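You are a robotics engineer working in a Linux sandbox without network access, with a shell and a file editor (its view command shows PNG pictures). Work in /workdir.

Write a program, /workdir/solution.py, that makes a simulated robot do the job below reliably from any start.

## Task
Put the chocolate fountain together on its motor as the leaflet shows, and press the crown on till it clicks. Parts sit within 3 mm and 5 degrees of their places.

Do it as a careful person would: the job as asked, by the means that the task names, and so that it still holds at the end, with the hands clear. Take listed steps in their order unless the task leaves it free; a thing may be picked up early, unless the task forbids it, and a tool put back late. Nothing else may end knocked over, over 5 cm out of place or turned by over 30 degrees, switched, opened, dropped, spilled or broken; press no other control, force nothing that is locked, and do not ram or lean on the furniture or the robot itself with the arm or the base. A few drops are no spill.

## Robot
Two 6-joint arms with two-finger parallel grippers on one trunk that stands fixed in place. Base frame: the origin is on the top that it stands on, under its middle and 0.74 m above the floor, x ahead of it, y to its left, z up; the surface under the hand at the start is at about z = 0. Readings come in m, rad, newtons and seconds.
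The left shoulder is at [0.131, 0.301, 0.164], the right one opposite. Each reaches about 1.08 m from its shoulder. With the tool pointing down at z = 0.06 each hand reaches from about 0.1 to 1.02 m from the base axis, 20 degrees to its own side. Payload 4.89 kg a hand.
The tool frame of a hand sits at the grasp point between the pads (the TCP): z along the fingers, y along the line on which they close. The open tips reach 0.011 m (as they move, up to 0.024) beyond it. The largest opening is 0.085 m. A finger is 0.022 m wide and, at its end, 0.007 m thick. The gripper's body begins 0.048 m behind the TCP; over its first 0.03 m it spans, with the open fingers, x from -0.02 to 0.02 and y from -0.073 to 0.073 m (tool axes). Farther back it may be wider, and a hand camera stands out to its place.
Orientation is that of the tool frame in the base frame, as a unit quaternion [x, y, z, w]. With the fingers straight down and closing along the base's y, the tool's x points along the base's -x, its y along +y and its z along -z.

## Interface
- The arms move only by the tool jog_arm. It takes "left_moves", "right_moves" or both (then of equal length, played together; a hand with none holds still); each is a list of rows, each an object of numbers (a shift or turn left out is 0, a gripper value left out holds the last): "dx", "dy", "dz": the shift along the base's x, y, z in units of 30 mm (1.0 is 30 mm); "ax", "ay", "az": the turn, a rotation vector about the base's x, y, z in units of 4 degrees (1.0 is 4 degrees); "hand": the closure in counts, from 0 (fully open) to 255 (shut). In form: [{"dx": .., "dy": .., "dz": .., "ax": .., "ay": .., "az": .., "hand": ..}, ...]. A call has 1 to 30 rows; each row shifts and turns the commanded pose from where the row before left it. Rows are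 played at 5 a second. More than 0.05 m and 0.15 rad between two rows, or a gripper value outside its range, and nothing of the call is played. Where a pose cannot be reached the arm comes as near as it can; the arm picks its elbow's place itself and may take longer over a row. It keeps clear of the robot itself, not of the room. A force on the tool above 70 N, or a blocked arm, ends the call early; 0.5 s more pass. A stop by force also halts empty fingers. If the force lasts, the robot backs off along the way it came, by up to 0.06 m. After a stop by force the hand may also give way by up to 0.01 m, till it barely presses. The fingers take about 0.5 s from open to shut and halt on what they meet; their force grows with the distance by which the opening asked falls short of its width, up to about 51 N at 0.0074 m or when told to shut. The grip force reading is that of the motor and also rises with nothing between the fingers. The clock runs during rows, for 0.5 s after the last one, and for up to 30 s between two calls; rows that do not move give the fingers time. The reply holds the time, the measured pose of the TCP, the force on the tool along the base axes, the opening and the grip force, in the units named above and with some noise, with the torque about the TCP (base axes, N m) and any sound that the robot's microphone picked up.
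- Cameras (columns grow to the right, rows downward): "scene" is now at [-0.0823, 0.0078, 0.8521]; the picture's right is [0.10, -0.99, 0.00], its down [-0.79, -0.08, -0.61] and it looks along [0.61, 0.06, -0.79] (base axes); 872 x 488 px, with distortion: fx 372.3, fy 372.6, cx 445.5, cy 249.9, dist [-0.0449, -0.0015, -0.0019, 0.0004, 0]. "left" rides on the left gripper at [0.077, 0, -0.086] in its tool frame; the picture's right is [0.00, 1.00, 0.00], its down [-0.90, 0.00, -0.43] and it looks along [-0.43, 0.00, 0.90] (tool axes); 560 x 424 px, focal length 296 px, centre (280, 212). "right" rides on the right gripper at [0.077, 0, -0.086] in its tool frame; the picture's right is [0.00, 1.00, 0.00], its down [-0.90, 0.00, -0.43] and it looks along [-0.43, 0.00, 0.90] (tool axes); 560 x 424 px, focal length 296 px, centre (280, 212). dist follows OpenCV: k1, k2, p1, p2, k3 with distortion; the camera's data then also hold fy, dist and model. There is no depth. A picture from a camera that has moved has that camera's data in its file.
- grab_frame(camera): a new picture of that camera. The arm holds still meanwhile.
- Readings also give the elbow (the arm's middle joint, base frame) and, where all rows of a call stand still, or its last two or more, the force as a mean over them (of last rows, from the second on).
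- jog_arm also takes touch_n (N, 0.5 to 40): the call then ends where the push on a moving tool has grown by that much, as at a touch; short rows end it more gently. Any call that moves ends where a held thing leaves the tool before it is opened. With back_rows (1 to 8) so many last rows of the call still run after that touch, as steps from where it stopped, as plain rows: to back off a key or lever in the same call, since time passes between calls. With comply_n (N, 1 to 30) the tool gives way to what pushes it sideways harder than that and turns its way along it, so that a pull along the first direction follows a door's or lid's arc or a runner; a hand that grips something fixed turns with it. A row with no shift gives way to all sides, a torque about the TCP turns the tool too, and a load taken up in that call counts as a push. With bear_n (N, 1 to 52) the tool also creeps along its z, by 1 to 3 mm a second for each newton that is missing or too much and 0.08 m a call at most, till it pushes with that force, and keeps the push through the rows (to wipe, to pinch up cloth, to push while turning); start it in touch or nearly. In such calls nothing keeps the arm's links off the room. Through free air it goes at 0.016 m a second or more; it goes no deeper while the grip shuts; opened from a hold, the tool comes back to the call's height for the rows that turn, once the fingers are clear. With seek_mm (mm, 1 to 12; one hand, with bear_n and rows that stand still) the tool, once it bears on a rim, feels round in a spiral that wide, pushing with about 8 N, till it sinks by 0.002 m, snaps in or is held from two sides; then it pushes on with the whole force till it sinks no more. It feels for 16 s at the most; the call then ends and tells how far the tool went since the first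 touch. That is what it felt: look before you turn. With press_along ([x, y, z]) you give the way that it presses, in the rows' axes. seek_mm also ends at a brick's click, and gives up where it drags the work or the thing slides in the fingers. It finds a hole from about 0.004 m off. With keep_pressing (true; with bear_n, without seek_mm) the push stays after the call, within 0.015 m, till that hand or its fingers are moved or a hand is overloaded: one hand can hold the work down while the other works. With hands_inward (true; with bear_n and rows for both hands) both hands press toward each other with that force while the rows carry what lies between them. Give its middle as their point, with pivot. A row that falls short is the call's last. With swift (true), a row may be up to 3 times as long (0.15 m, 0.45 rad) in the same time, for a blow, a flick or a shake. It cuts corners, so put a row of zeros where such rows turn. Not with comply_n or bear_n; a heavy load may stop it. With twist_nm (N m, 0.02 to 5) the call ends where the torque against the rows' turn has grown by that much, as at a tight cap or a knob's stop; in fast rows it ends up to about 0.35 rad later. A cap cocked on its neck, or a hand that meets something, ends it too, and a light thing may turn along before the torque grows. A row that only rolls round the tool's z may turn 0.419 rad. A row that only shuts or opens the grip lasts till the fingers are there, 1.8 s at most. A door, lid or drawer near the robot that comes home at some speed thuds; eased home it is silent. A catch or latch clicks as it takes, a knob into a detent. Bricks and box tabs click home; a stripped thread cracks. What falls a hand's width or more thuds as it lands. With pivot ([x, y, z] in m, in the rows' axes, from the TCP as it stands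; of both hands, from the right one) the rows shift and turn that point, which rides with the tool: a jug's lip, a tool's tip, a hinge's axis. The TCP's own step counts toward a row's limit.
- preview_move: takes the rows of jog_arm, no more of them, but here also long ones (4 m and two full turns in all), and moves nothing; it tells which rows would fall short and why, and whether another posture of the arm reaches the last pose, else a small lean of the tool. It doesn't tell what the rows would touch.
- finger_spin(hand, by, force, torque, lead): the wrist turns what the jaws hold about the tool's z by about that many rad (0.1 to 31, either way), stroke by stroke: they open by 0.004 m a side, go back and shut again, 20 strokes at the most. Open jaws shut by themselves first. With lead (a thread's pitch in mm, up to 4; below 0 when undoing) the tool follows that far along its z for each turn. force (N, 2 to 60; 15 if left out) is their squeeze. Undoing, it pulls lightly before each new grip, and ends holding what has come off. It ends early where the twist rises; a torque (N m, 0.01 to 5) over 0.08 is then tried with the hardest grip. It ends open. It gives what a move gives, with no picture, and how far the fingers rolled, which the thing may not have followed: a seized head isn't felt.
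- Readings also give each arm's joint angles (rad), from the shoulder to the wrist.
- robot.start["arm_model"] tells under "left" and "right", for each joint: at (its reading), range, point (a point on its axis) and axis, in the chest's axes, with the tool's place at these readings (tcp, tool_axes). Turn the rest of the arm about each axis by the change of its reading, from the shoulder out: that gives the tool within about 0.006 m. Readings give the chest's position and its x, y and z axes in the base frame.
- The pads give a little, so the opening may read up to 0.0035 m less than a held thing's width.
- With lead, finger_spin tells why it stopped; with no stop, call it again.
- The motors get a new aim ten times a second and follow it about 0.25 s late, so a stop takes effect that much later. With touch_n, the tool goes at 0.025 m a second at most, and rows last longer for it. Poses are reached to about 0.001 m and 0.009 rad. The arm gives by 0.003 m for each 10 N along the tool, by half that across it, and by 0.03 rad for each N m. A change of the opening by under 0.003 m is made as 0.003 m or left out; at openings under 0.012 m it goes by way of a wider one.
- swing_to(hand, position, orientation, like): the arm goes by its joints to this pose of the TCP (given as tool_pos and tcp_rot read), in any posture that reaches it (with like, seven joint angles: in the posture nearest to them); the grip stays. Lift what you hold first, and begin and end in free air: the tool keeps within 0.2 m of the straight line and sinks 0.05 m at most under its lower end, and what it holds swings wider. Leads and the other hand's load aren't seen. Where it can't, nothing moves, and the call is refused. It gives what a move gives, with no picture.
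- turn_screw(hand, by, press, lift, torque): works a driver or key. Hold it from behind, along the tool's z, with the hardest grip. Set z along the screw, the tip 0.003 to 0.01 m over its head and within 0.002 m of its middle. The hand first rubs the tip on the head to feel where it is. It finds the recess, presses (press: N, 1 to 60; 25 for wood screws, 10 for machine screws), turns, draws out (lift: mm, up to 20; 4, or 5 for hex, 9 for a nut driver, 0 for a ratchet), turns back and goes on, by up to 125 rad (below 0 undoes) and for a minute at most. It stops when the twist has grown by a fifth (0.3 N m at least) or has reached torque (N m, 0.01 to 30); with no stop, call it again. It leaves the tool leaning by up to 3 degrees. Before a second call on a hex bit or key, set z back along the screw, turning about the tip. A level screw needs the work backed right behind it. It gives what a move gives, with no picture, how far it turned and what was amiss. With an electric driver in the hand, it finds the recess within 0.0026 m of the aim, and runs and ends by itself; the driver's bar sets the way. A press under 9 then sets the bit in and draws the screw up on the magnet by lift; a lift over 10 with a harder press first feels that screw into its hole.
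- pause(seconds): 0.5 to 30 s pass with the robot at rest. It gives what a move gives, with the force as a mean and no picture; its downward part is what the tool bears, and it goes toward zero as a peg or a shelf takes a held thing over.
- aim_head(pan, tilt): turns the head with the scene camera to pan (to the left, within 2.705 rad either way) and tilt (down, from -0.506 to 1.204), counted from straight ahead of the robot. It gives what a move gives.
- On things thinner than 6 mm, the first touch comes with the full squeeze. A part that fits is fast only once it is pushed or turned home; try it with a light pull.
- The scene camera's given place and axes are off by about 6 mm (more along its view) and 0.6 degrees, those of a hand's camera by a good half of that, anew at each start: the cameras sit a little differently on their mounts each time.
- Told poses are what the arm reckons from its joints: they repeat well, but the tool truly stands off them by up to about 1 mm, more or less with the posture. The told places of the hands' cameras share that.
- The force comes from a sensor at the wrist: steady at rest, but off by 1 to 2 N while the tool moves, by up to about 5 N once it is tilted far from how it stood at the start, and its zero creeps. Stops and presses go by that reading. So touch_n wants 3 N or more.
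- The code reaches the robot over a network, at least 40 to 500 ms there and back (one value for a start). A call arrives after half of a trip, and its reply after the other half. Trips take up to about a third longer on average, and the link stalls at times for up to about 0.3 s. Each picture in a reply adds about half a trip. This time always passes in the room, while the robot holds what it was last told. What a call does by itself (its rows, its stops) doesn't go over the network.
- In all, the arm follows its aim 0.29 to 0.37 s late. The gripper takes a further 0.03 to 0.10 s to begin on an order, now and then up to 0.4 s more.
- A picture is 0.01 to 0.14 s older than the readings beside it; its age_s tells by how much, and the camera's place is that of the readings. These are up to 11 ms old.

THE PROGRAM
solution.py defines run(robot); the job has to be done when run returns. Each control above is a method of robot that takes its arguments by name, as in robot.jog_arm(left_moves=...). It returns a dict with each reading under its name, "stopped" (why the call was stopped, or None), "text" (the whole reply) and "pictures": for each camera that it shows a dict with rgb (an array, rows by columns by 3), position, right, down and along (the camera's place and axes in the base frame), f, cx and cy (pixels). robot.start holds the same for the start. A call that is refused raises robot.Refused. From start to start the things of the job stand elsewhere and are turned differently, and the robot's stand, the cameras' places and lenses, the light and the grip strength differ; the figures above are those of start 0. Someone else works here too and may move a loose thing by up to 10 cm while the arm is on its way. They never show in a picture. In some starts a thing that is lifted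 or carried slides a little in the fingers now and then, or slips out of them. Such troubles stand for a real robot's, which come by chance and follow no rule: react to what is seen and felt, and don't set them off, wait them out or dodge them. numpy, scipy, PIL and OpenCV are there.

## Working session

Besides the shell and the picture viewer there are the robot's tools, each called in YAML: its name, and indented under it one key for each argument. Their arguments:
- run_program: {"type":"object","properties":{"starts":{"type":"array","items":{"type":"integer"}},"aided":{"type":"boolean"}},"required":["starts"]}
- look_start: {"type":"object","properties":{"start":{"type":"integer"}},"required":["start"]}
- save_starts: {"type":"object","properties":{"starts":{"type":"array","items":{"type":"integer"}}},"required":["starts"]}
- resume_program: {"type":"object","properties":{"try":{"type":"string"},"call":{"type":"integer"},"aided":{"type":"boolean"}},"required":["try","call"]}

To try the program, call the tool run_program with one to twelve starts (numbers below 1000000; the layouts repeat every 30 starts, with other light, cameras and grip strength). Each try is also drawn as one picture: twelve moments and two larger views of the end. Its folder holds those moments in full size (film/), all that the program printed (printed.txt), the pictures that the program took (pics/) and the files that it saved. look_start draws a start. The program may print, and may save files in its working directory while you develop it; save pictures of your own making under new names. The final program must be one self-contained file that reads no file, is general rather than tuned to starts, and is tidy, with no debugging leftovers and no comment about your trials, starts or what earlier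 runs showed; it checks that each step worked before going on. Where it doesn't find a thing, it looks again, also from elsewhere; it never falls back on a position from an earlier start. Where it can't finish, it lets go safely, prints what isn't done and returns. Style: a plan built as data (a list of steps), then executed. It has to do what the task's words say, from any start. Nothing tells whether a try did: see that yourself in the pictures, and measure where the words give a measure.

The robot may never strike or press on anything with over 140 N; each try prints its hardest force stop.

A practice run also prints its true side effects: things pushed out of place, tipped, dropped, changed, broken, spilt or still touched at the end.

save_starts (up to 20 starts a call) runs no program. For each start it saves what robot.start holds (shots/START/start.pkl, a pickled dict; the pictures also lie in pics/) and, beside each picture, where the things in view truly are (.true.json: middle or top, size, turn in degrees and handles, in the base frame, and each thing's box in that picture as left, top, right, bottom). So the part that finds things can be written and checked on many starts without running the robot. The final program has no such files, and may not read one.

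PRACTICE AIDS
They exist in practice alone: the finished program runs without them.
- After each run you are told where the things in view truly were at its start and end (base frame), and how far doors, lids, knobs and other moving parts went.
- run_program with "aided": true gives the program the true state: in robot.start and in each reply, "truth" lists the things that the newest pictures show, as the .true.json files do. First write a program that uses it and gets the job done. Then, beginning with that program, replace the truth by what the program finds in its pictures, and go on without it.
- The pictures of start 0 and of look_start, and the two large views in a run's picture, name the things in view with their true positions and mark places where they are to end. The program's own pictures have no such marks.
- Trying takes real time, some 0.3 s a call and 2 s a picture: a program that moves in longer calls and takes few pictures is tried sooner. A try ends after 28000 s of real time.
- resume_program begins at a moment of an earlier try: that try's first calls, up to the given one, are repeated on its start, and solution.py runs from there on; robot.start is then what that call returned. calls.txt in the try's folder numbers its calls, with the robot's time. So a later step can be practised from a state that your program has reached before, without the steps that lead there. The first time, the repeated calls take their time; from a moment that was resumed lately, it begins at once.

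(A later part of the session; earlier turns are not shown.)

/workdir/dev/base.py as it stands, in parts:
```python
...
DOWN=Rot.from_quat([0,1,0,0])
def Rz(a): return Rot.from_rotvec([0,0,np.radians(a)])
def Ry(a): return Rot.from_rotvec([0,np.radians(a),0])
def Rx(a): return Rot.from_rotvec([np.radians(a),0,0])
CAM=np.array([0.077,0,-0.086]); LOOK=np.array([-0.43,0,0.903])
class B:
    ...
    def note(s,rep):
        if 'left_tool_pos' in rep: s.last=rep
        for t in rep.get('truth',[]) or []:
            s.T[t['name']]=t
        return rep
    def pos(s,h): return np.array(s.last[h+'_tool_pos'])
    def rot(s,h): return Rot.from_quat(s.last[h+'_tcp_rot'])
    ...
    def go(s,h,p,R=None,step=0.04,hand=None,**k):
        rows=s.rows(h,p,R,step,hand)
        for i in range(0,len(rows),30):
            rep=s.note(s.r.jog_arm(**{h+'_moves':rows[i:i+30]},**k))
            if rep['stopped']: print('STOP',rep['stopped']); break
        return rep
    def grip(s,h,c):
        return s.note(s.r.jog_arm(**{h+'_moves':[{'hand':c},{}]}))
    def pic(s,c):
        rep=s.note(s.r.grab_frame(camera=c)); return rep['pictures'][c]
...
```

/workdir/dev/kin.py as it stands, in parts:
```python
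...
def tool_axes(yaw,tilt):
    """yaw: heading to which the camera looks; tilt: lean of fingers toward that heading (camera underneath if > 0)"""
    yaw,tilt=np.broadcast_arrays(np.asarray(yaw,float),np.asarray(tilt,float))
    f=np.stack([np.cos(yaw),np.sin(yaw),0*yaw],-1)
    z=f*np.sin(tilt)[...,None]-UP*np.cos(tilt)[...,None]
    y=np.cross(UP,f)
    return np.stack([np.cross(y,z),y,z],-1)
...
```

run_program:
  starts: [0]
  aided: true

```text
start 0: the program ran to its end; ended at 266 s after 179 calls; force stops 0; side effects: none; picture: runs/007_start0/film.png
truly, at the start (base frame, m): fountain motor middle [0.5, 0.07, 0.042], turned 90.0 degrees; fountain basin middle [0.486, -0.18, 0.028], turned 90.0 degrees; fountain tower middle [0.659, 0.033, 0.083], turned 93.0 degrees; fountain auger middle [0.626, -0.29, 0.097], turned 90.0 degrees; large fountain tier middle [0.511, 0.43, 0.026], turned 73.0 degrees; medium fountain tier middle [0.649, 0.21, 0.026], turned 168.0 degrees; small fountain tier middle [0.402, 0.212, 0.026], turned 66.0 degrees; fountain crown middle [0.687, 0.423, 0.022], turned -119.0 degrees; grey prep board middle [0.54, 0.07, 0.004], turned 90.0 degrees; fountain leaflet middle [0.229, -0.094, 0.133], turned 90.0 degrees; auger stand middle [0.626, -0.29, 0.026], turned 90.0 degrees
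truly, at the end (base frame, m): fountain motor middle [0.5, 0.07, 0.042], turned 90.0 degrees; fountain basin middle [0.5, 0.071, 0.084], turned 90.0 degrees; fountain tower middle [0.5, 0.07, 0.153], turned 94.0 degrees; fountain auger middle [0.5, 0.071, 0.163], turned 91.0 degrees; large fountain tier middle [0.5, 0.07, 0.133], turned 73.0 degrees; medium fountain tier middle [0.5, 0.071, 0.163], turned 165.0 degrees; small fountain tier middle [0.501, 0.071, 0.191], turned 65.0 degrees; fountain crown middle [0.5, 0.07, 0.231], turned -123.0 degrees; grey prep board middle [0.54, 0.07, 0.004], turned 90.0 degrees; auger stand middle [0.626, -0.29, 0.026], turned 90.0 degrees; fountain leaflet middle [0.229, -0.094, 0.133], turned 90.0 degrees
, 26.3] 0.0473 50.3 None []
press 249.9 [0.5006, 0.0695, 0.2495] [2.2, 1.1, 24.6] 0.0467 50.5 None []
press 251.5 [0.5008, 0.0693, 0.2485] [1.0, -0.2, 26.2] 0.0467 49.5 None []
press 253.1 [0.5007, 0.0692, 0.2466] [0.4, -0.4, 26.8] 0.0467 49.2 None []
press 254.6 [0.5012, 0.0691, 0.2442] [-0.6, -0.4, 26.8] 0.0464 48.8 None []
press 256.2 [0.501, 0.0693, 0.2425] [0.8, 0.0, 26.5] 0.0464 49.1 None []
press 257.8 [0.5013, 0.0692, 0.2399] [-0.4, 0.4, 26.2] 0.0464 48.7 None []
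open 261.5 [0.501, 0.0692, 0.2411] [0.1, 0.3, 0.0] 0.068 0.1 None []
{'name': 'fountain crown', 'centre': [0.5, 0.07, 0.231], 'size': [0.048, 0.048, 0.028], 'yaw': -123.0, 'tilt': 0, 'foot_top_z': [0.217, 0.245]}
{'fountain motor': {'name': 'fountain motor', 'centre': [0.5, 0.07, 0.042], 'size': [0.136, 0.136, 0.068], 'yaw': 90.0, 'tilt': 0, 'foot_top_z': [0.008, 0.076]}, 'fountain basin': {'name': 'fountain basin', 'centre': [0.5, 0.071, 0.084], 'size': [0.168, 0.168, 0.04], 'yaw': 90.0, 'tilt': 0, 'foot_top_z': [0.064, 0.104]}, 'fountain tower': {'name': 'fountain tower', 'centre': [0.5, 0.07, 0.153], 'size': [0.043, 0.043, 0.15], 'yaw': 94.0, 'tilt': 0, 'foot_top_z': [0.078, 0.228]}, 'fountain auger': {'name': 'fountain auger', 'centre': [0.5, 0.071, 0.163], 'size': [0.019, 0.019, 0.17], 'yaw': 91.0, 'tilt': 0, 'foot_top_z': [0.078, 0.248]}, 'large fountain tier': {'name': 'large fountain tier', 'centre': [0.5, 0.07, 0.133], 'size': [0.124, 0.124, 0.036], 'yaw': 73.0, 'tilt': 0, 'foot_top_z': [0.115, 0.151]}, 'medium fountain tier': {'name': 'medium fountain tier', 'centre': [0.5, 0.071, 0.163], 'size': [0.102, 0.102, 0.036], 'yaw': 165.0, 'tilt': 0, 'foot_top_z': [0.145, 0.181]}, 'small fountain tier': {'name': 'small fountain tier', 'centre': [0.501, 0.071, 0.191], 'size': [0.082, 0.082, 0.036], 'yaw': 65.0, 'tilt': 0, 'foot_top_z': [0.173, 0.209]}, 'fountain crown': {'name': 'fountain crown', 'centre': [0.5, 0.07, 0.231], 'size': [0.048, 0.048, 0.028], 'yaw': -123.0, 'tilt': 0, 'foot_top_z': [0.217, 0.245]}, 'grey prep board': {'name': 'grey prep board', 'centre': [0.54, 0.07, 0.004], 'size': [0.86, 0.34, 0.008], 'yaw': 90.0, 'tilt': 0, 'foot_top_z': [0.0, 0.008]}, 'fountain leaflet': {'name': 'fountain leaflet', 'centre': [0.229, -0.094, 0.133], 'size': [0.42, 0.193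, 0.265], 'yaw': 90.0, 'tilt': 0, 'foot_top_z': [0.0, 0.265]}, 'auger stand': {'name': 'auger stand', 'centre': [0.626, -0.29, 0.026], 'size': [0.072, 0.072, 0.036], 'yaw': 90.0, 'tilt': 0, 'foot_top_z': [0.008, 0.044]}}
```

```bash
cd /workdir/runs/007_start0; sed -e "s/{'name': 'fountain/{/; s/'size': \[[^]]*\], //" printed.txt | head -n -1 | cut -c1-260; python3 - <<'E'
import cv2,pickle,numpy as np
P=pickle.load(open('asm.pkl','rb'))
L=[]
for tag,p,*_ in P:
    if tag.split()[-1] in('pre','gripped','over','after'):
        im=cv2.resize(p['rgb'],None,fx=0.8,fy=0.8,interpolation=cv2.INTER_AREA); cv2.putText(im,tag,(5,15),0,0.5,(255,0,0),1); L.append(im)
def m(L,n):
    cv2.imwrite(n,np.vstack([np.hstack(L[i:i+4]) for i in range(0,len(L),4)])[...,::-1])
m(L[:12],'/workdir/pics/a.png'); m(L[12:],'/workdir/pics/b.png')
E
```

```text
fountain basin grip 11.6 [0.4855, -0.1801, 0.0491] [0.2, 0.2, -0.1] 0.0529 50.5 None []
lifted 15.5 [0.4863, -0.1801, 0.0978] [-0.3, -0.1, -2.1] 0.0529 50.6 None []
[-0.18, -0.08, -2.05]
{ basin', 'centre': [0.486, -0.18, 0.129], 'yaw': 90.0, 'tilt': 0, 'foot_top_z': [0.109, 0.15]}
{ basin', 'centre': [0.5, 0.071, 0.105], 'yaw': 90.0, 'tilt': 1, 'foot_top_z': [0.084, 0.126]}
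STOP stopped in row 6 (right hand): the force on the tool changed by as much as was asked; the commanded pose now lies on the row's line, as far along as the tool got
down 23.7 [0.5006, 0.0703, 0.1045] [0.5, 0.1, -1.5] 0.0529 50.2 stopped in row 6 (right hand): the force on the tool changed by as much as was asked; the commanded pose now lies on the row's line, as far along as the tool got ["stopped in row 6 (right hand): t
  foot z 0.06435021367564728
{ basin', 'centre': [0.5, 0.071, 0.084], 'yaw': 90.0, 'tilt': 0, 'foot_top_z': [0.064, 0.104]}
open 25.7 [0.4998, 0.0701, 0.1049] [0.6, 0.0, -0.1] 0.0745 0.0 None []
{ basin', 'centre': [0.5, 0.071, 0.084], 'yaw': 90.0, 'tilt': 0, 'foot_top_z': [0.064, 0.104]}
fountain tower grip 46.0 [0.659, 0.0328, 0.1492] [-0.2, 0.0, 0.1] 0.0281 50.5 None []
lifted 49.7 [0.6586, 0.0324, 0.1978] [0.5, -0.7, -1.6] 0.0281 50.5 None []
[0.47, -0.75, -1.66]
{ tower', 'centre': [0.659, 0.034, 0.205], 'yaw': 94.0, 'tilt': 1, 'foot_top_z': [0.13, 0.28]}
{ tower', 'centre': [0.501, 0.07, 0.185], 'yaw': 93.0, 'tilt': 0, 'foot_top_z': [0.11, 0.26]}
STOP stopped in row 9 (left hand): the force on the tool changed by as much as was asked; the commanded pose now lies on the row's line, as far along as the tool got
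down 57.9 [0.4998, 0.0699, 0.2191] [0.1, 0.2, 0.9] 0.0281 50.9 stopped in row 9 (left hand): the force on the tool changed by as much as was asked; the commanded pose now lies on the row's line, as far along as the tool got ["stopped in row 9 (left hand): the 
  foot z 0.07822979510415098
{ tower', 'centre': [0.5, 0.07, 0.153], 'yaw': 93.0, 'tilt': 0, 'foot_top_z': [0.078, 0.228]}
open 59.9 [0.4998, 0.0699, 0.219] [0.0, 0.2, 0.1] 0.0481 0.1 None []
{ tower', 'centre': [0.5, 0.071, 0.153], 'yaw': 94.0, 'tilt': 0, 'foot_top_z': [0.078, 0.228]}
fountain auger grip 80.1 [0.6222, -0.279, 0.1863] [-0.3, -0.3, 2.0] 0.0127 50.4 None []
lifted 84.0 [0.6218, -0.2792, 0.2361] [-0.9, -0.7, 0.7] 0.0127 50.5 None []
[-0.78, -0.67, 0.78]
{ auger', 'centre': [0.626, -0.29, 0.326], 'yaw': 90.0, 'tilt': 0, 'foot_top_z': [0.241, 0.411]}
{ auger', 'centre': [0.5, 0.07, 0.32], 'yaw': 91.0, 'tilt': 0, 'foot_top_z': [0.235, 0.405]}
STOP stopped in row 3 (right hand): the force on the tool changed by as much as was asked; the commanded pose now lies on the row's line, as far along as the tool got
down 99.8 [0.4966, 0.0811, 0.2526] [-0.4, -0.6, 1.6] 0.0127 50.7 stopped in row 3 (right hand): the force on the tool changed by as much as was asked; the commanded pose now lies on the row's line, as far along as the tool got ["stopped in row 3 (right hand): 
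  foot z 0.07788934263439112
{ auger', 'centre': [0.501, 0.071, 0.163], 'yaw': 91.0, 'tilt': 0, 'foot_top_z': [0.078, 0.248]}
open 101.8 [0.4966, 0.081, 0.2525] [-0.6, -0.3, 0.5] 0.0343 0.0 None []
{ auger', 'centre': [0.5, 0.071, 0.163], 'yaw': 91.0, 'tilt': 0, 'foot_top_z': [0.078, 0.248]}
large fountain tier grip 123.2 [0.5108, 0.4412, 0.053] [-1.7, 1.4, -1.0] 0.0475 50.5 None []
lifted 126.9 [0.5104, 0.4415, 0.103] [-1.9, 0.4, -2.4] 0.0475 50.3 None []
[-1.86, 0.31, -2.42]
{'name': 'large fountain tier', 'centre': [0.511, 0.429, 0.277], 'yaw': 74.0, 'tilt': 1, 'foot_top_z': [0.259, 0.296]}
{'name': 'large fountain tier', 'centre': [0.501, 0.07, 0.268], 'yaw': 74.0, 'tilt': 1, 'foot_top_z': [0.249, 0.287]}
STOP stopped in row 24 (left hand): the force on the tool changed by as much as was asked; the commanded pose now lies on the row's line, as far along as the tool got
down 139.7 [0.5009, 0.0813, 0.189] [-1.5, 0.9, -2.4] 0.0475 49.6 stopped in row 24 (left hand): the force on the tool changed by as much as was asked; the commanded pose now lies on the row's line, as far along as the tool got ["stopped in row 24 (left hand): 
  foot z 0.14434461020538822
{'name': 'large fountain tier', 'centre': [0.501, 0.07, 0.163], 'yaw': 75.0, 'tilt': 4, 'foot_top_z': [0.138, 0.188]}
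open 141.8 [0.5009, 0.0813, 0.1894] [-1.7, 0.7, -1.8] 0.0675 0.1 None []
{'name': 'large fountain tier', 'centre': [0.5, 0.07, 0.133], 'yaw': 73.0, 'tilt': 0, 'foot_top_z': [0.115, 0.151]}
medium fountain tier grip 157.8 [0.6484, 0.2225, 0.0529] [-2.4, 0.4, -0.7] 0.0424 50.3 None []
lifted 161.7 [0.6491, 0.2228, 0.1032] [-1.9, 0.9, -1.8] 0.0424 50.9 None []
[-2.03, 0.98, -1.64]
{'name': 'medium fountain tier', 'centre': [0.65, 0.209, 0.278], 'yaw': 168.0, 'tilt': 1, 'foot_top_z': [0.26, 0.297]}
{'name': 'medium fountain tier', 'centre': [0.501, 0.069, 0.269], 'yaw': 168.0, 'tilt': 0, 'foot_top_z': [0.251, 0.287]}
STOP stopped in row 19 (left hand): the force on the tool changed by as much as was asked; the commanded pose now lies on the row's line, as far along as the tool got
down 172.6 [0.5005, 0.0813, 0.2171] [-1.4, 0.4, -1.9] 0.0424 50.2 stopped in row 19 (left hand): the force on the tool changed by as much as was asked; the commanded pose now lies on the row's line, as far along as the tool got ["stopped in row 19 (left hand):
  foot z 0.17203310962060284
{'name': 'medium fountain tier', 'centre': [0.501, 0.07, 0.191], 'yaw': 168.0, 'tilt': 5, 'foot_top_z': [0.168, 0.215]}
open 174.6 [0.5007, 0.0816, 0.2178] [-1.2, 0.6, -1.2] 0.0637 0.0 None []
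{'name': 'medium fountain tier', 'centre': [0.5, 0.071, 0.163], 'yaw': 165.0, 'tilt': 0, 'foot_top_z': [0.145, 0.181]}
small fountain tier grip 190.5 [0.4026, 0.2251, 0.0526] [-1.5, 1.1, -0.6] 0.0381 50.7 None []
lifted 194.4 [0.4013, 0.2252, 0.1037] [-1.5, 0.6, -2.3] 0.0381 50.2 None []
[-1.57, 0.62, -2.29]
{'name': 'small fountain tier', 'centre': [0.403, 0.21, 0.279], 'yaw': 66.0, 'tilt': 0, 'foot_top_z': [0.261, 0.298]}
{'name': 'small fountain tier', 'centre': [0.501, 0.069, 0.27], 'yaw': 66.0, 'tilt': 0, 'foot_top_z': [0.252, 0.288]}
down 204.9 [0.5003, 0.0833, 0.2192] [-1.4, 1.4, -1.1] 0.0381 50.4 None []
  foot z 0.17378413655784444
{'name': 'small fountain tier', 'centre': [0.501, 0.069, 0.193], 'yaw': 66.0, 'tilt': 0, 'foot_top_z': [0.175, 0.211]}
open 206.8 [0.5001, 0.0833, 0.2191] [-1.2, 0.5, -1.4] 0.0581 0.0 None []
{'name': 'small fountain tier', 'centre': [0.5, 0.07, 0.191], 'yaw': 65.0, 'tilt': 0, 'foot_top_z': [0.173, 0.209]}
fountain crown grip 224.6 [0.6869, 0.4226, 0.0427] [-0.3, -0.1, 0.1] 0.0473 50.6 None []
lifted 228.5 [0.6868, 0.4236, 0.0931] [0.2, -0.5, -0.2] 0.0473 50.4 None []
[0.23, -0.59, -0.3]
{ crown', 'centre': [0.687, 0.422, 0.274], 'yaw': -120.0, 'tilt': 0, 'foot_top_z': [0.26, 0.289]}
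{ crown', 'centre': [0.5, 0.07, 0.265], 'yaw': -120.0, 'tilt': 0, 'foot_top_z': [0.251, 0.279]}
STOP stopped in row 9 (left hand): the force on the tool changed by as much as was asked; the commanded pose now lies on the row's line, as far along as the tool got
down 238.4 [0.4996, 0.0701, 0.2518] [0.6, -0.4, 1.6] 0.0473 51.3 stopped in row 9 (left hand): the force on the tool changed by as much as was asked; the commanded pose now lies on the row's line, as far along as the tool got ["stopped in row 9 (left hand): th
  foot z 0.21648922041077645
{ crown', 'centre': [0.499, 0.07, 0.231], 'yaw': -120.0, 'tilt': 0, 'foot_top_z': [0.217, 0.246]}
press 240.4 [0.4999, 0.0702, 0.2518] [0.6, 0.0, 4.5] 0.0473 50.8 None []
press 242.0 [0.4996, 0.0701, 0.2517] [1.0, 0.1, 9.1] 0.0473 51.1 None []
press 243.6 [0.5006, 0.0701, 0.2517] [0.2, 1.2, 13.5] 0.0473 50.6 None []
press 245.2 [0.5006, 0.0701, 0.2517] [0.7, 1.5, 17.9] 0.0473 51.1 None []
press 246.8 [0.5008, 0.07, 0.2516] [0.2, 1.9, 22.2] 0.0473 50.9 None []
press 248.3 [0.501, 0.0699, 0.2514] [-0.3, 1.7, 26.3] 0.0473 50.3 None []
press 249.9 [0.5006, 0.0695, 0.2495] [2.2, 1.1, 24.6] 0.0467 50.5 None []
press 251.5 [0.5008, 0.0693, 0.2485] [1.0, -0.2, 26.2] 0.0467 49.5 None []
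press 253.1 [0.5007, 0.0692, 0.2466] [0.4, -0.4, 26.8] 0.0467 49.2 None []
press 254.6 [0.5012, 0.0691, 0.2442] [-0.6, -0.4, 26.8] 0.0464 48.8 None []
press 256.2 [0.501, 0.0693, 0.2425] [0.8, 0.0, 26.5] 0.0464 49.1 None []
press 257.8 [0.5013, 0.0692, 0.2399] [-0.4, 0.4, 26.2] 0.0464 48.7 None []
open 261.5 [0.501, 0.0692, 0.2411] [0.1, 0.3, 0.0] 0.068 0.1 None []
{ crown', 'centre': [0.5, 0.07, 0.231], 'yaw': -123.0, 'tilt': 0, 'foot_top_z': [0.217, 0.245]}
```

View /workdir/pics/a.png

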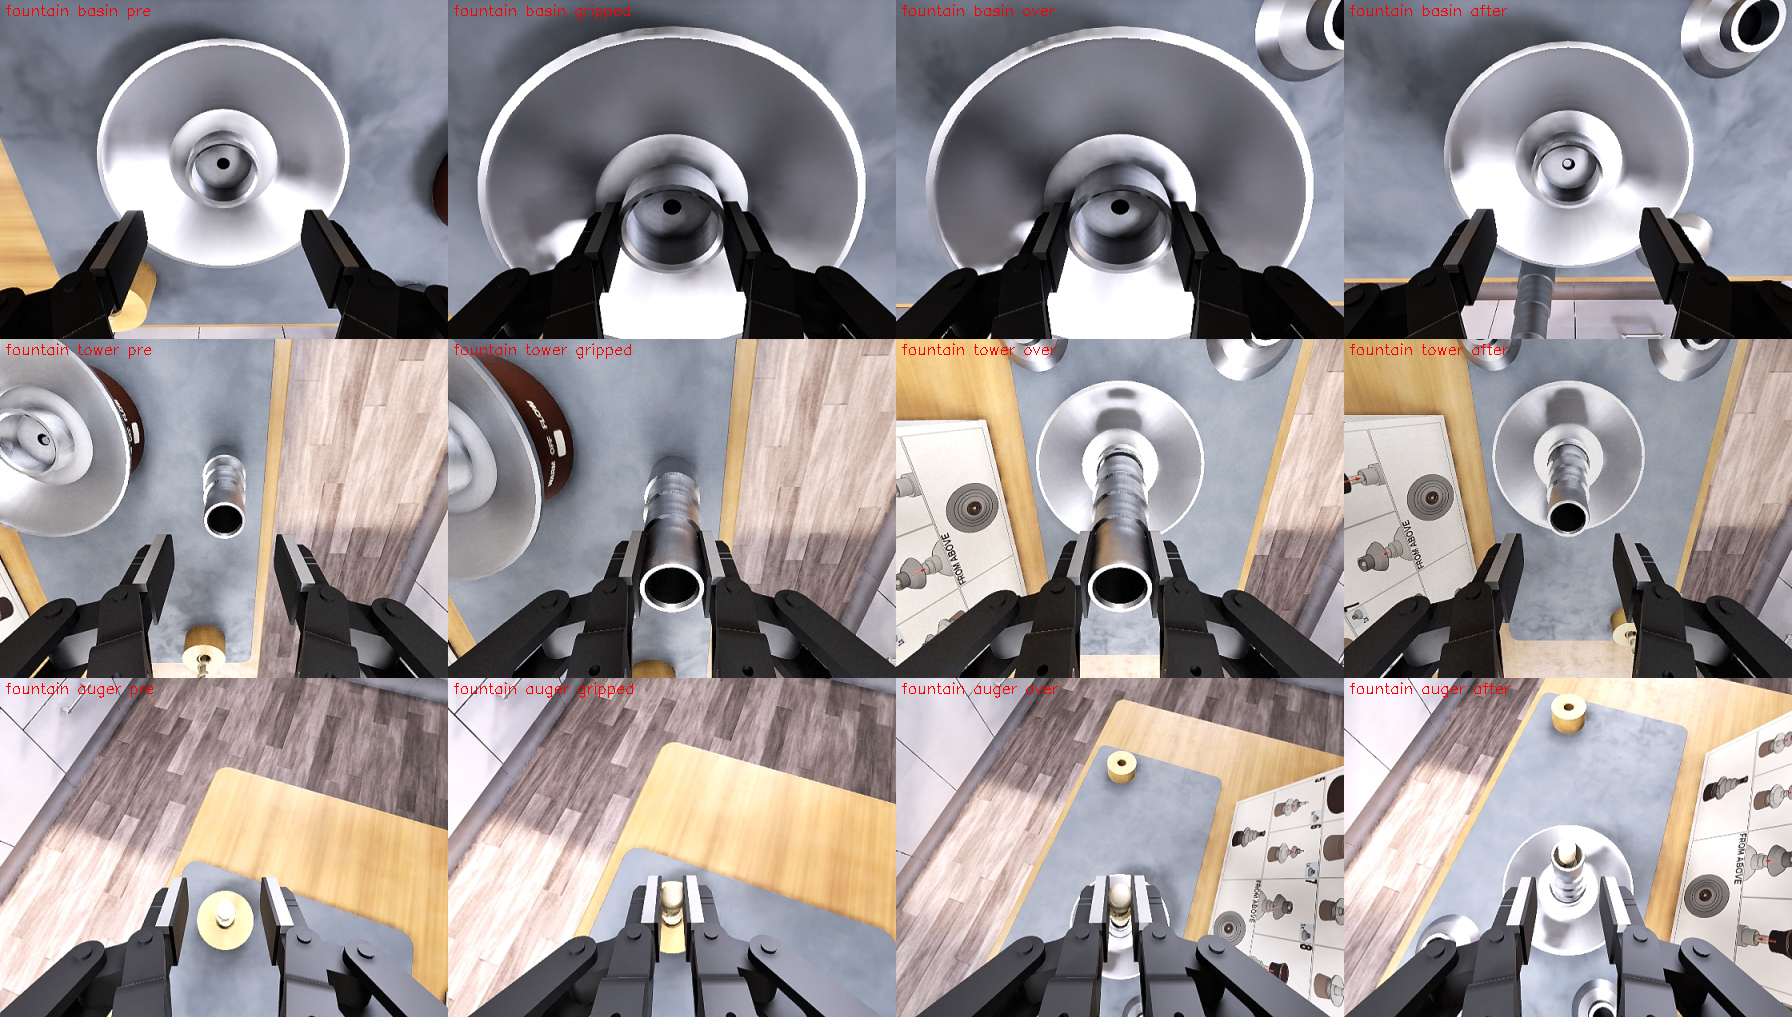

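View /workdir/pics/b.png

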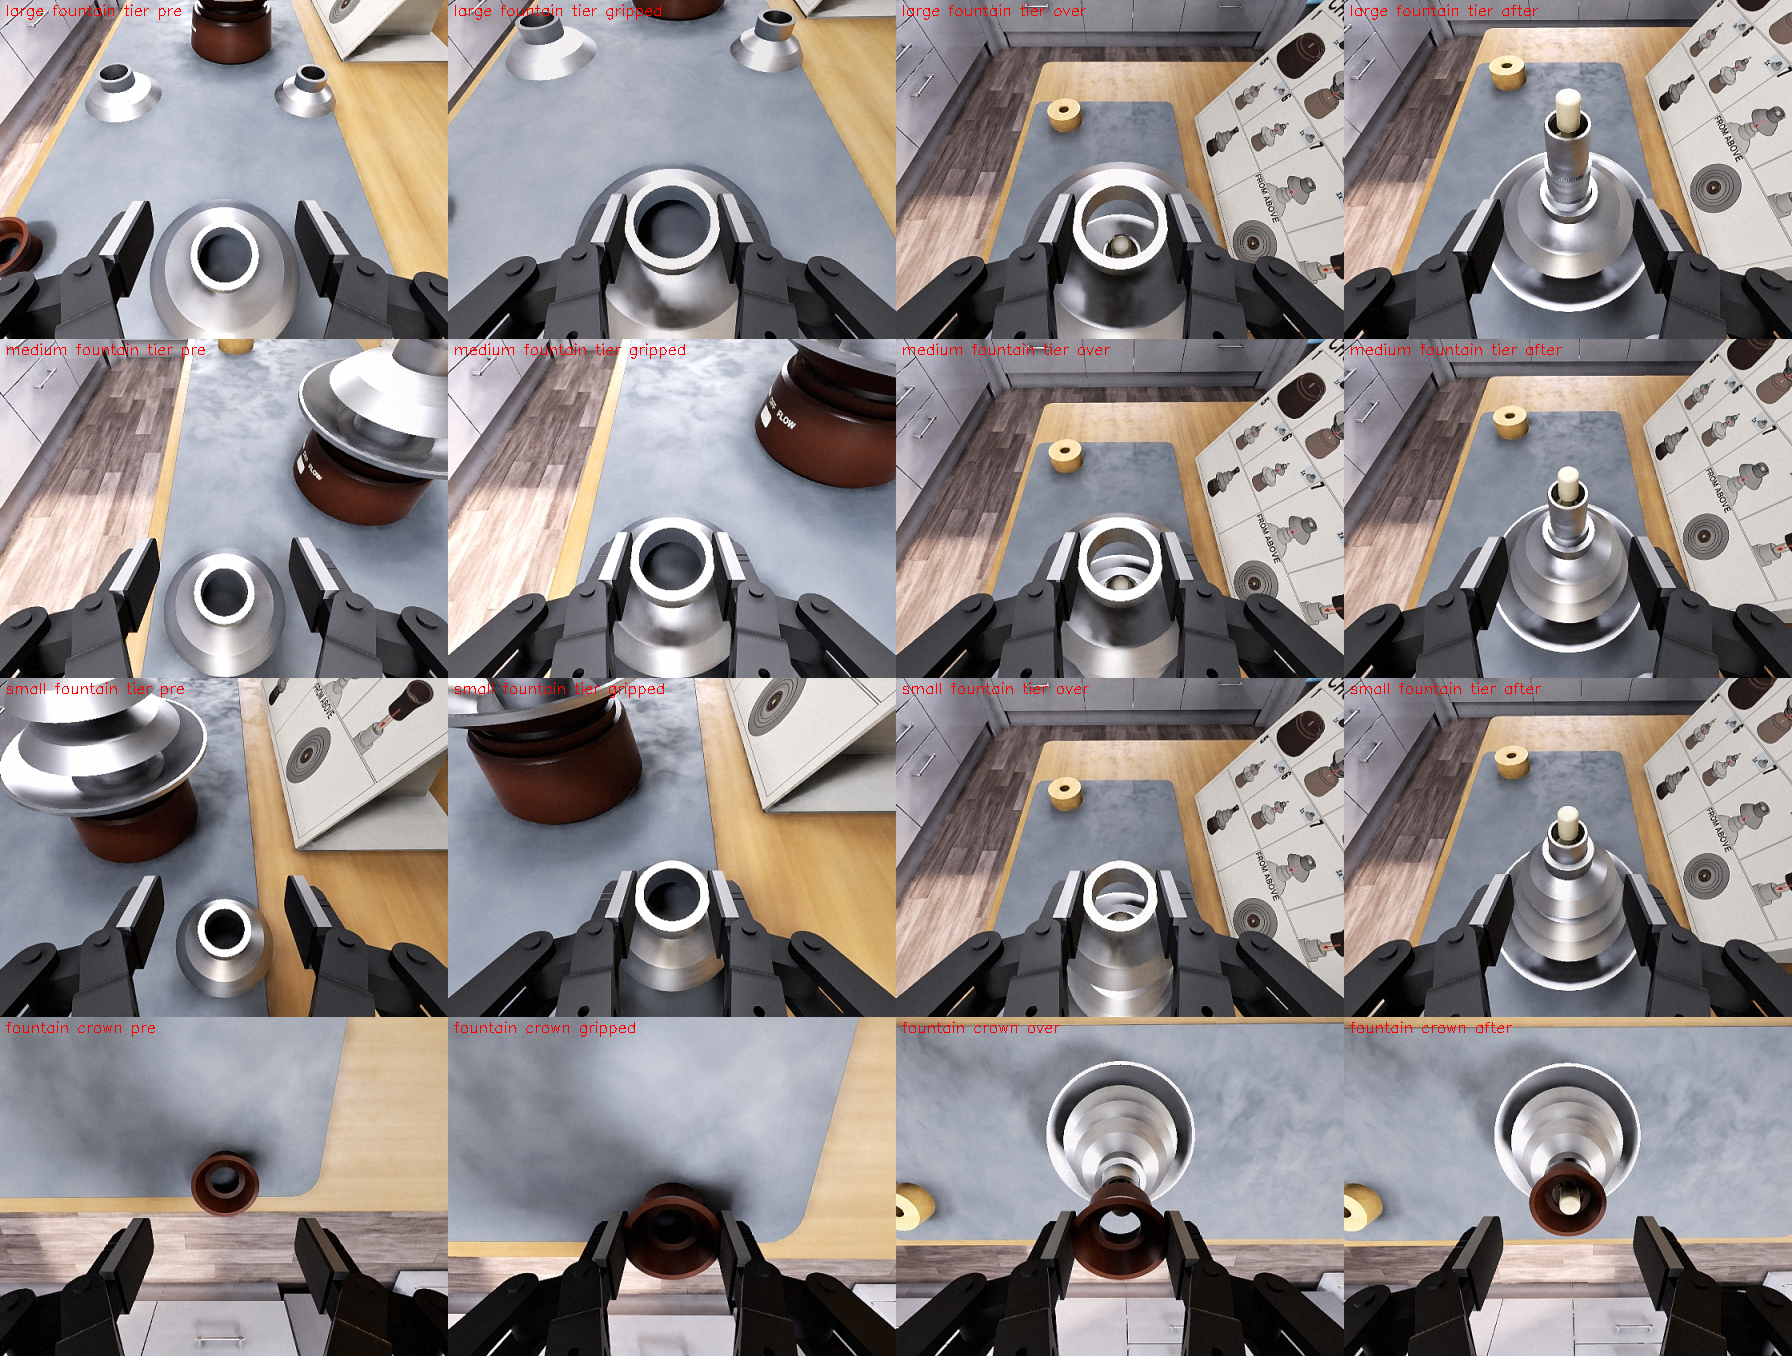

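```bash
cd /workdir; grep -n -i -o ".\{60\}\(click\|sound\|thud\|micro\).\{60\}" runs/007_start0/printed.txt; grep "^down" runs/007_start0/printed.txt | tail -1; tail -8 runs/007_start0/calls.txt
(cat dev/base.py; sed '/^if __name__/,$d' dev/kin.py) > solution.py; cat >> solution.py <<'E'
def TA(y,t): return Rot.from_matrix(tool_axes(np.radians(y),np.radians(t)))
def tip(w): return 0.0105+np.sqrt(0.0571**2-(w/2-0.0049)**2)-0.043
def cnt(w): return float(np.clip((0.0853-w)/0.0003353,0,255))
def run(robot):
    b=B(robot); h='left'
    def show(tag,h):
        r=b.last; print(tag,r['time_s'],r[h+'_tool_pos'],r[h+'_force'],r[h+'_gripper_width'],r[h+'_finger_force'],r['stopped'],[l for l in r['text'].split('\n') if not l.startswith(('left','right','chest','head','time'))],[k for k in r if not k.startswith(('left','right'))])
    b.go(h,[0.5,0.0705,0.285],DOWN,hand=cnt(0.038))
    b.go(h,[0.5,0.0705,0.26],DOWN,step=0.005,touch_n=5); show('touch',h)
    for i in range(14):
        b.note(robot.jog_arm(**{h+'_moves':[{'dz':-0.002/0.03},{},{}]})); show('press',h)
        if abs(b.last[h+'_force'][2])>55: break
    b.go(h,[0.5,0.0705,0.3],DOWN); b.pic(h); print(b.T['fountain crown'])
E
```

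```text
down 238.4 [0.4996, 0.0701, 0.2518] [0.6, -0.4, 1.6] 0.0473 51.3 stopped in row 9 (left hand): the force on the tool changed by as much as was asked; the commanded pose now lies on the row's line, as far along as the tool got ["stopped in row 9 (left hand): the force on the tool changed by as much as was asked; the commanded pose now lies on the row's line, as far along as the tool got"]
172 256.2 s jog_arm
173 257.8 s jog_arm
174 259.0 s jog_arm
175 261.5 s jog_arm
176 263.2 s jog_arm
177 263.5 s grab_frame
178 265.1 s jog_arm
179 265.4 s grab_frame
```

resume_program:
  try: "runs/007_start0"
  call: 179
  aided: true

```text
start 0: the program ran to its end; ended at 294 s after 18 calls; force stops 0; side effects: none; picture: runs/008_start0/film.png
truly, at the start (base frame, m): fountain motor middle [0.5, 0.07, 0.042], turned 90.0 degrees; fountain basin middle [0.486, -0.18, 0.028], turned 90.0 degrees; fountain tower middle [0.659, 0.033, 0.083], turned 93.0 degrees; fountain auger middle [0.626, -0.29, 0.097], turned 90.0 degrees; large fountain tier middle [0.511, 0.43, 0.026], turned 73.0 degrees; medium fountain tier middle [0.649, 0.21, 0.026], turned 168.0 degrees; small fountain tier middle [0.402, 0.212, 0.026], turned 66.0 degrees; fountain crown middle [0.687, 0.423, 0.022], turned -119.0 degrees; grey prep board middle [0.54, 0.07, 0.004], turned 90.0 degrees; fountain leaflet middle [0.229, -0.094, 0.133], turned 90.0 degrees; auger stand middle [0.626, -0.29, 0.026], turned 90.0 degrees
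truly, at the end (base frame, m): fountain motor middle [0.501, 0.069, 0.042], turned 90.0 degrees; fountain basin middle [0.501, 0.07, 0.084], turned 90.0 degrees; fountain tower middle [0.501, 0.07, 0.153], turned 94.0 degrees; fountain auger middle [0.501, 0.071, 0.163], turned 91.0 degrees; large fountain tier middle [0.501, 0.07, 0.133], turned 73.0 degrees; medium fountain tier middle [0.501, 0.07, 0.163], turned 165.0 degrees; small fountain tier middle [0.502, 0.07, 0.191], turned 65.0 degrees; fountain crown middle [0.501, 0.07, 0.23], turned -123.0 degrees; grey prep board middle [0.54, 0.07, 0.004], turned 90.0 degrees; fountain leaflet middle [0.229, -0.094, 0.133], turned 90.0 degrees; auger stand middle [0.626, -0.29, 0.026], turned 90.0 degrees
0] 0.0383 1.4 None [] ['stopped', 'text', 'time_s', 'chest position', 'chest axes', 'head pan, tilt', 'truth', 'pictures']
press 273.6 [0.4997, 0.0706, 0.2674] [-1.5, 0.6, 13.2] 0.0383 1.7 None [] ['stopped', 'text', 'time_s', 'chest position', 'chest axes', 'head pan, tilt', 'truth', 'pictures']
press 275.2 [0.5001, 0.0703, 0.2675] [-2.1, 0.8, 17.7] 0.0389 2.8 None [] ['stopped', 'text', 'time_s', 'chest position', 'chest axes', 'head pan, tilt', 'truth', 'pictures']
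press 276.7 [0.5005, 0.0701, 0.2674] [-2.7, 1.0, 22.1] 0.0389 4.1 None [] ['stopped', 'text', 'time_s', 'chest position', 'chest axes', 'head pan, tilt', 'truth', 'pictures']
press 279.0 [0.5003, 0.0701, 0.2676] [-2.2, 2.3, 26.7] 0.0373 9.6 None [] ['stopped', 'text', 'time_s', 'chest position', 'chest axes', 'head pan, tilt', 'truth', 'pictures']
press 280.6 [0.4998, 0.0705, 0.2666] [-2.2, 3.0, 28.7] 0.0367 8.4 None ['heard: snap'] ['stopped', 'text', 'time_s', 'chest position', 'chest axes', 'head pan, tilt', 'heard', 'truth', 'pictures']
press 282.1 [0.5007, 0.0702, 0.2665] [-3.6, 2.4, 33.3] 0.0367 9.5 None [] ['stopped', 'text', 'time_s', 'chest position', 'chest axes', 'head pan, tilt', 'truth', 'pictures']
press 283.7 [0.5005, 0.0702, 0.2664] [-3.6, 3.1, 37.4] 0.0367 9.1 None [] ['stopped', 'text', 'time_s', 'chest position', 'chest axes', 'head pan, tilt', 'truth', 'pictures']
press 285.3 [0.5004, 0.0701, 0.2664] [-3.8, 3.4, 41.9] 0.0367 9.3 None [] ['stopped', 'text', 'time_s', 'chest position', 'chest axes', 'head pan, tilt', 'truth', 'pictures']
press 286.9 [0.5004, 0.0701, 0.2663] [-4.5, 3.4, 45.9] 0.0373 10.6 None [] ['stopped', 'text', 'time_s', 'chest position', 'chest axes', 'head pan, tilt', 'truth', 'pictures']
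press 288.4 [0.5005, 0.07, 0.2662] [-4.9, 3.7, 50.4] 0.0375 12.0 None [] ['stopped', 'text', 'time_s', 'chest position', 'chest axes', 'head pan, tilt', 'truth', 'pictures']
press 290.1 [0.5005, 0.0699, 0.2662] [-5.4, 4.0, 54.8] 0.0375 13.0 None [] ['stopped', 'text', 'time_s', 'chest position', 'chest axes', 'head pan, tilt', 'truth', 'pictures']
press 291.6 [0.5005, 0.0698, 0.2661] [-5.8, 3.9, 57.5] 0.0381 13.2 None [] ['stopped', 'text', 'time_s', 'chest position', 'chest axes', 'head pan, tilt', 'truth', 'pictures']
STOP stopped in row 1 (left hand): the held thing left the tool; the commanded pose is now the measured one
{'name': 'fountain crown', 'centre': [0.501, 0.07, 0.23], 'size': [0.048, 0.048, 0.028], 'yaw': -123.0, 'tilt': 0, 'foot_top_z': [0.216, 0.244]}
```

```bash
cd /workdir; (cat dev/base.py; sed '/^if __name__/,$d' dev/kin.py) > solution.py; cat >> solution.py <<'E'
def TA(y,t): return Rot.from_matrix(tool_axes(np.radians(y),np.radians(t)))
def tip(w): return 0.0105+np.sqrt(0.0571**2-(w/2-0.0049)**2)-0.043
def cnt(w): return float(np.clip((0.0853-w)/0.0003353,0,255))
def run(robot):
    b=B(robot); P=[]; h='left'
    RR=Rz(90)*Ry(-64.5)*DOWN
    def right_to(t,d): b.go('right',np.array(t)-RR.apply(LOOK)*d-RR.apply(CAM),RR)
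    def insp(name,zg,w,H,tilts,y0=0,t0=0):
        R=TA(y0,t0); b.pic('scene'); t=b.T[name]; c=np.array(t['centre']); z0=t['foot_top_z'][0]
        hold=np.array([0,0,tip(w)-0.008])
        b.go(h,np.array([c[0],c[1],0.33])-R.apply(hold),R,hand=cnt(w+0.025))
        b.go(h,np.array([c[0],c[1],z0+zg+0.06])-R.apply(hold),R); b.pic(h); c=np.array(b.T[name]['centre'])
        b.go(h,np.array([c[0],c[1],z0+zg+0.06])-R.apply(hold),R)
        b.go(h,np.array([c[0],c[1],z0+zg])-R.apply(hold),R,step=0.01)
        b.grip(h,255); p0=b.pos(h); foot=R.inv().apply(np.array([c[0],c[1],z0])-p0); ax=R.inv().apply([0,0,1])
        b.go(h,p0+[0,0,0.25],R)
        b.go('right',[0.5,-0.1,0.4],RR)
        for ti,zz in tilts:
            Q=Rx(-ti)*TA(90 if t0==0 else 60,t0)
            tgt=np.array([0.55,0.2,0.33])
            b.go(h,tgt-Q.apply(foot+zz*ax),Q)
            right_to(tgt,0.17 if ti==0 else 0.19)
            P.append((name,b.pic('right'),b.pos(h)+b.rot(h).apply(foot),b.rot(h).apply(ax),b.pic('left')))
            right_to(tgt,0.3)
        b.go('right',[0.45,-0.3,0.4],DOWN)
        b.go(h,p0+[0,0,0.25],R); b.go(h,p0+[0,0,0.02],R); b.go(h,p0,R,step=0.005); b.grip(h,cnt(w+0.02)); b.go(h,p0-R.apply([0,0,0.06]),R); b.go(h,[*b.pos(h)[:2],0.33],R)
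    b.go('right',[0.45,-0.3,0.4],DOWN)
    insp('fountain tower',0.13,0.028,0.15,[(0,0.06),(0,0.09),(50,0.0)])
    insp('large fountain tier',0.033,0.048,0.036,[(0,0.01),(50,0.0),(85,0)])
    insp('small fountain tier',0.033,0.038,0.036,[(0,0.01),(50,0.0),(85,0)])
    insp('fountain crown',0.027,0.048,0.028,[(0,0.0),(50,0.0),(85,0)])
    insp('fountain basin',0.028,0.054,0.04,[(0,0.0),(50,0.0),(85,0)],-60)
    pickle.dump(P,open('insp.pkl','wb'))
E
```

```text
(no output)
```

run_program:
  starts: [0]
  aided: true

```text
start 0: the program ran to its end; ended at 283 s after 156 calls; force stops 0; side effects: none; picture: runs/009_start0/film.png
truly, at the start (base frame, m): fountain motor middle [0.5, 0.07, 0.042], turned 90.0 degrees; fountain basin middle [0.486, -0.18, 0.028], turned 90.0 degrees; fountain tower middle [0.659, 0.033, 0.083], turned 93.0 degrees; fountain auger middle [0.626, -0.29, 0.097], turned 90.0 degrees; large fountain tier middle [0.511, 0.43, 0.026], turned 73.0 degrees; medium fountain tier middle [0.649, 0.21, 0.026], turned 168.0 degrees; small fountain tier middle [0.402, 0.212, 0.026], turned 66.0 degrees; fountain crown middle [0.687, 0.423, 0.022], turned -119.0 degrees; grey prep board middle [0.54, 0.07, 0.004], turned 90.0 degrees; fountain leaflet middle [0.229, -0.094, 0.133], turned 90.0 degrees; auger stand middle [0.626, -0.29, 0.026], turned 90.0 degrees
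truly, at the end (base frame, m): fountain motor middle [0.5, 0.07, 0.042], turned 90.0 degrees; fountain basin middle [0.543, 0.241, 0.028], turned -113.0 degrees; fountain tower middle [0.659, 0.033, 0.083], turned 94.0 degrees; fountain auger middle [0.626, -0.29, 0.097], turned 90.0 degrees; medium fountain tier middle [0.649, 0.21, 0.026], turned 168.0 degrees; small fountain tier middle [0.403, 0.212, 0.026], turned 65.0 degrees; auger stand middle [0.626, -0.29, 0.026], turned 90.0 degrees; fountain leaflet middle [0.229, -0.094, 0.133], turned 90.0 degrees; grey prep board middle [0.54, 0.07, 0.004], turned 90.0 degrees
STOP stopped in row 2 (left hand): the held thing left the tool; the commanded pose is now the measured one
```

```bash
cd /workdir/runs/009_start0; python3 - <<'E'
import cv2,pickle,numpy as np
P=pickle.load(open('insp.pkl','rb'))
L=[cv2.resize(p[1]['rgb'][80:340,150:410][::-1,::-1],(380,380),interpolation=cv2.INTER_CUBIC) for p in P]
L=[(255*(l/255.)**0.7).astype(np.uint8) for l in L]
cv2.imwrite('/workdir/pics/a.png',np.hstack([np.vstack(L[i:i+3]) for i in range(0,len(L),3)])[...,::-1])
E
```

```text
(no output)
```

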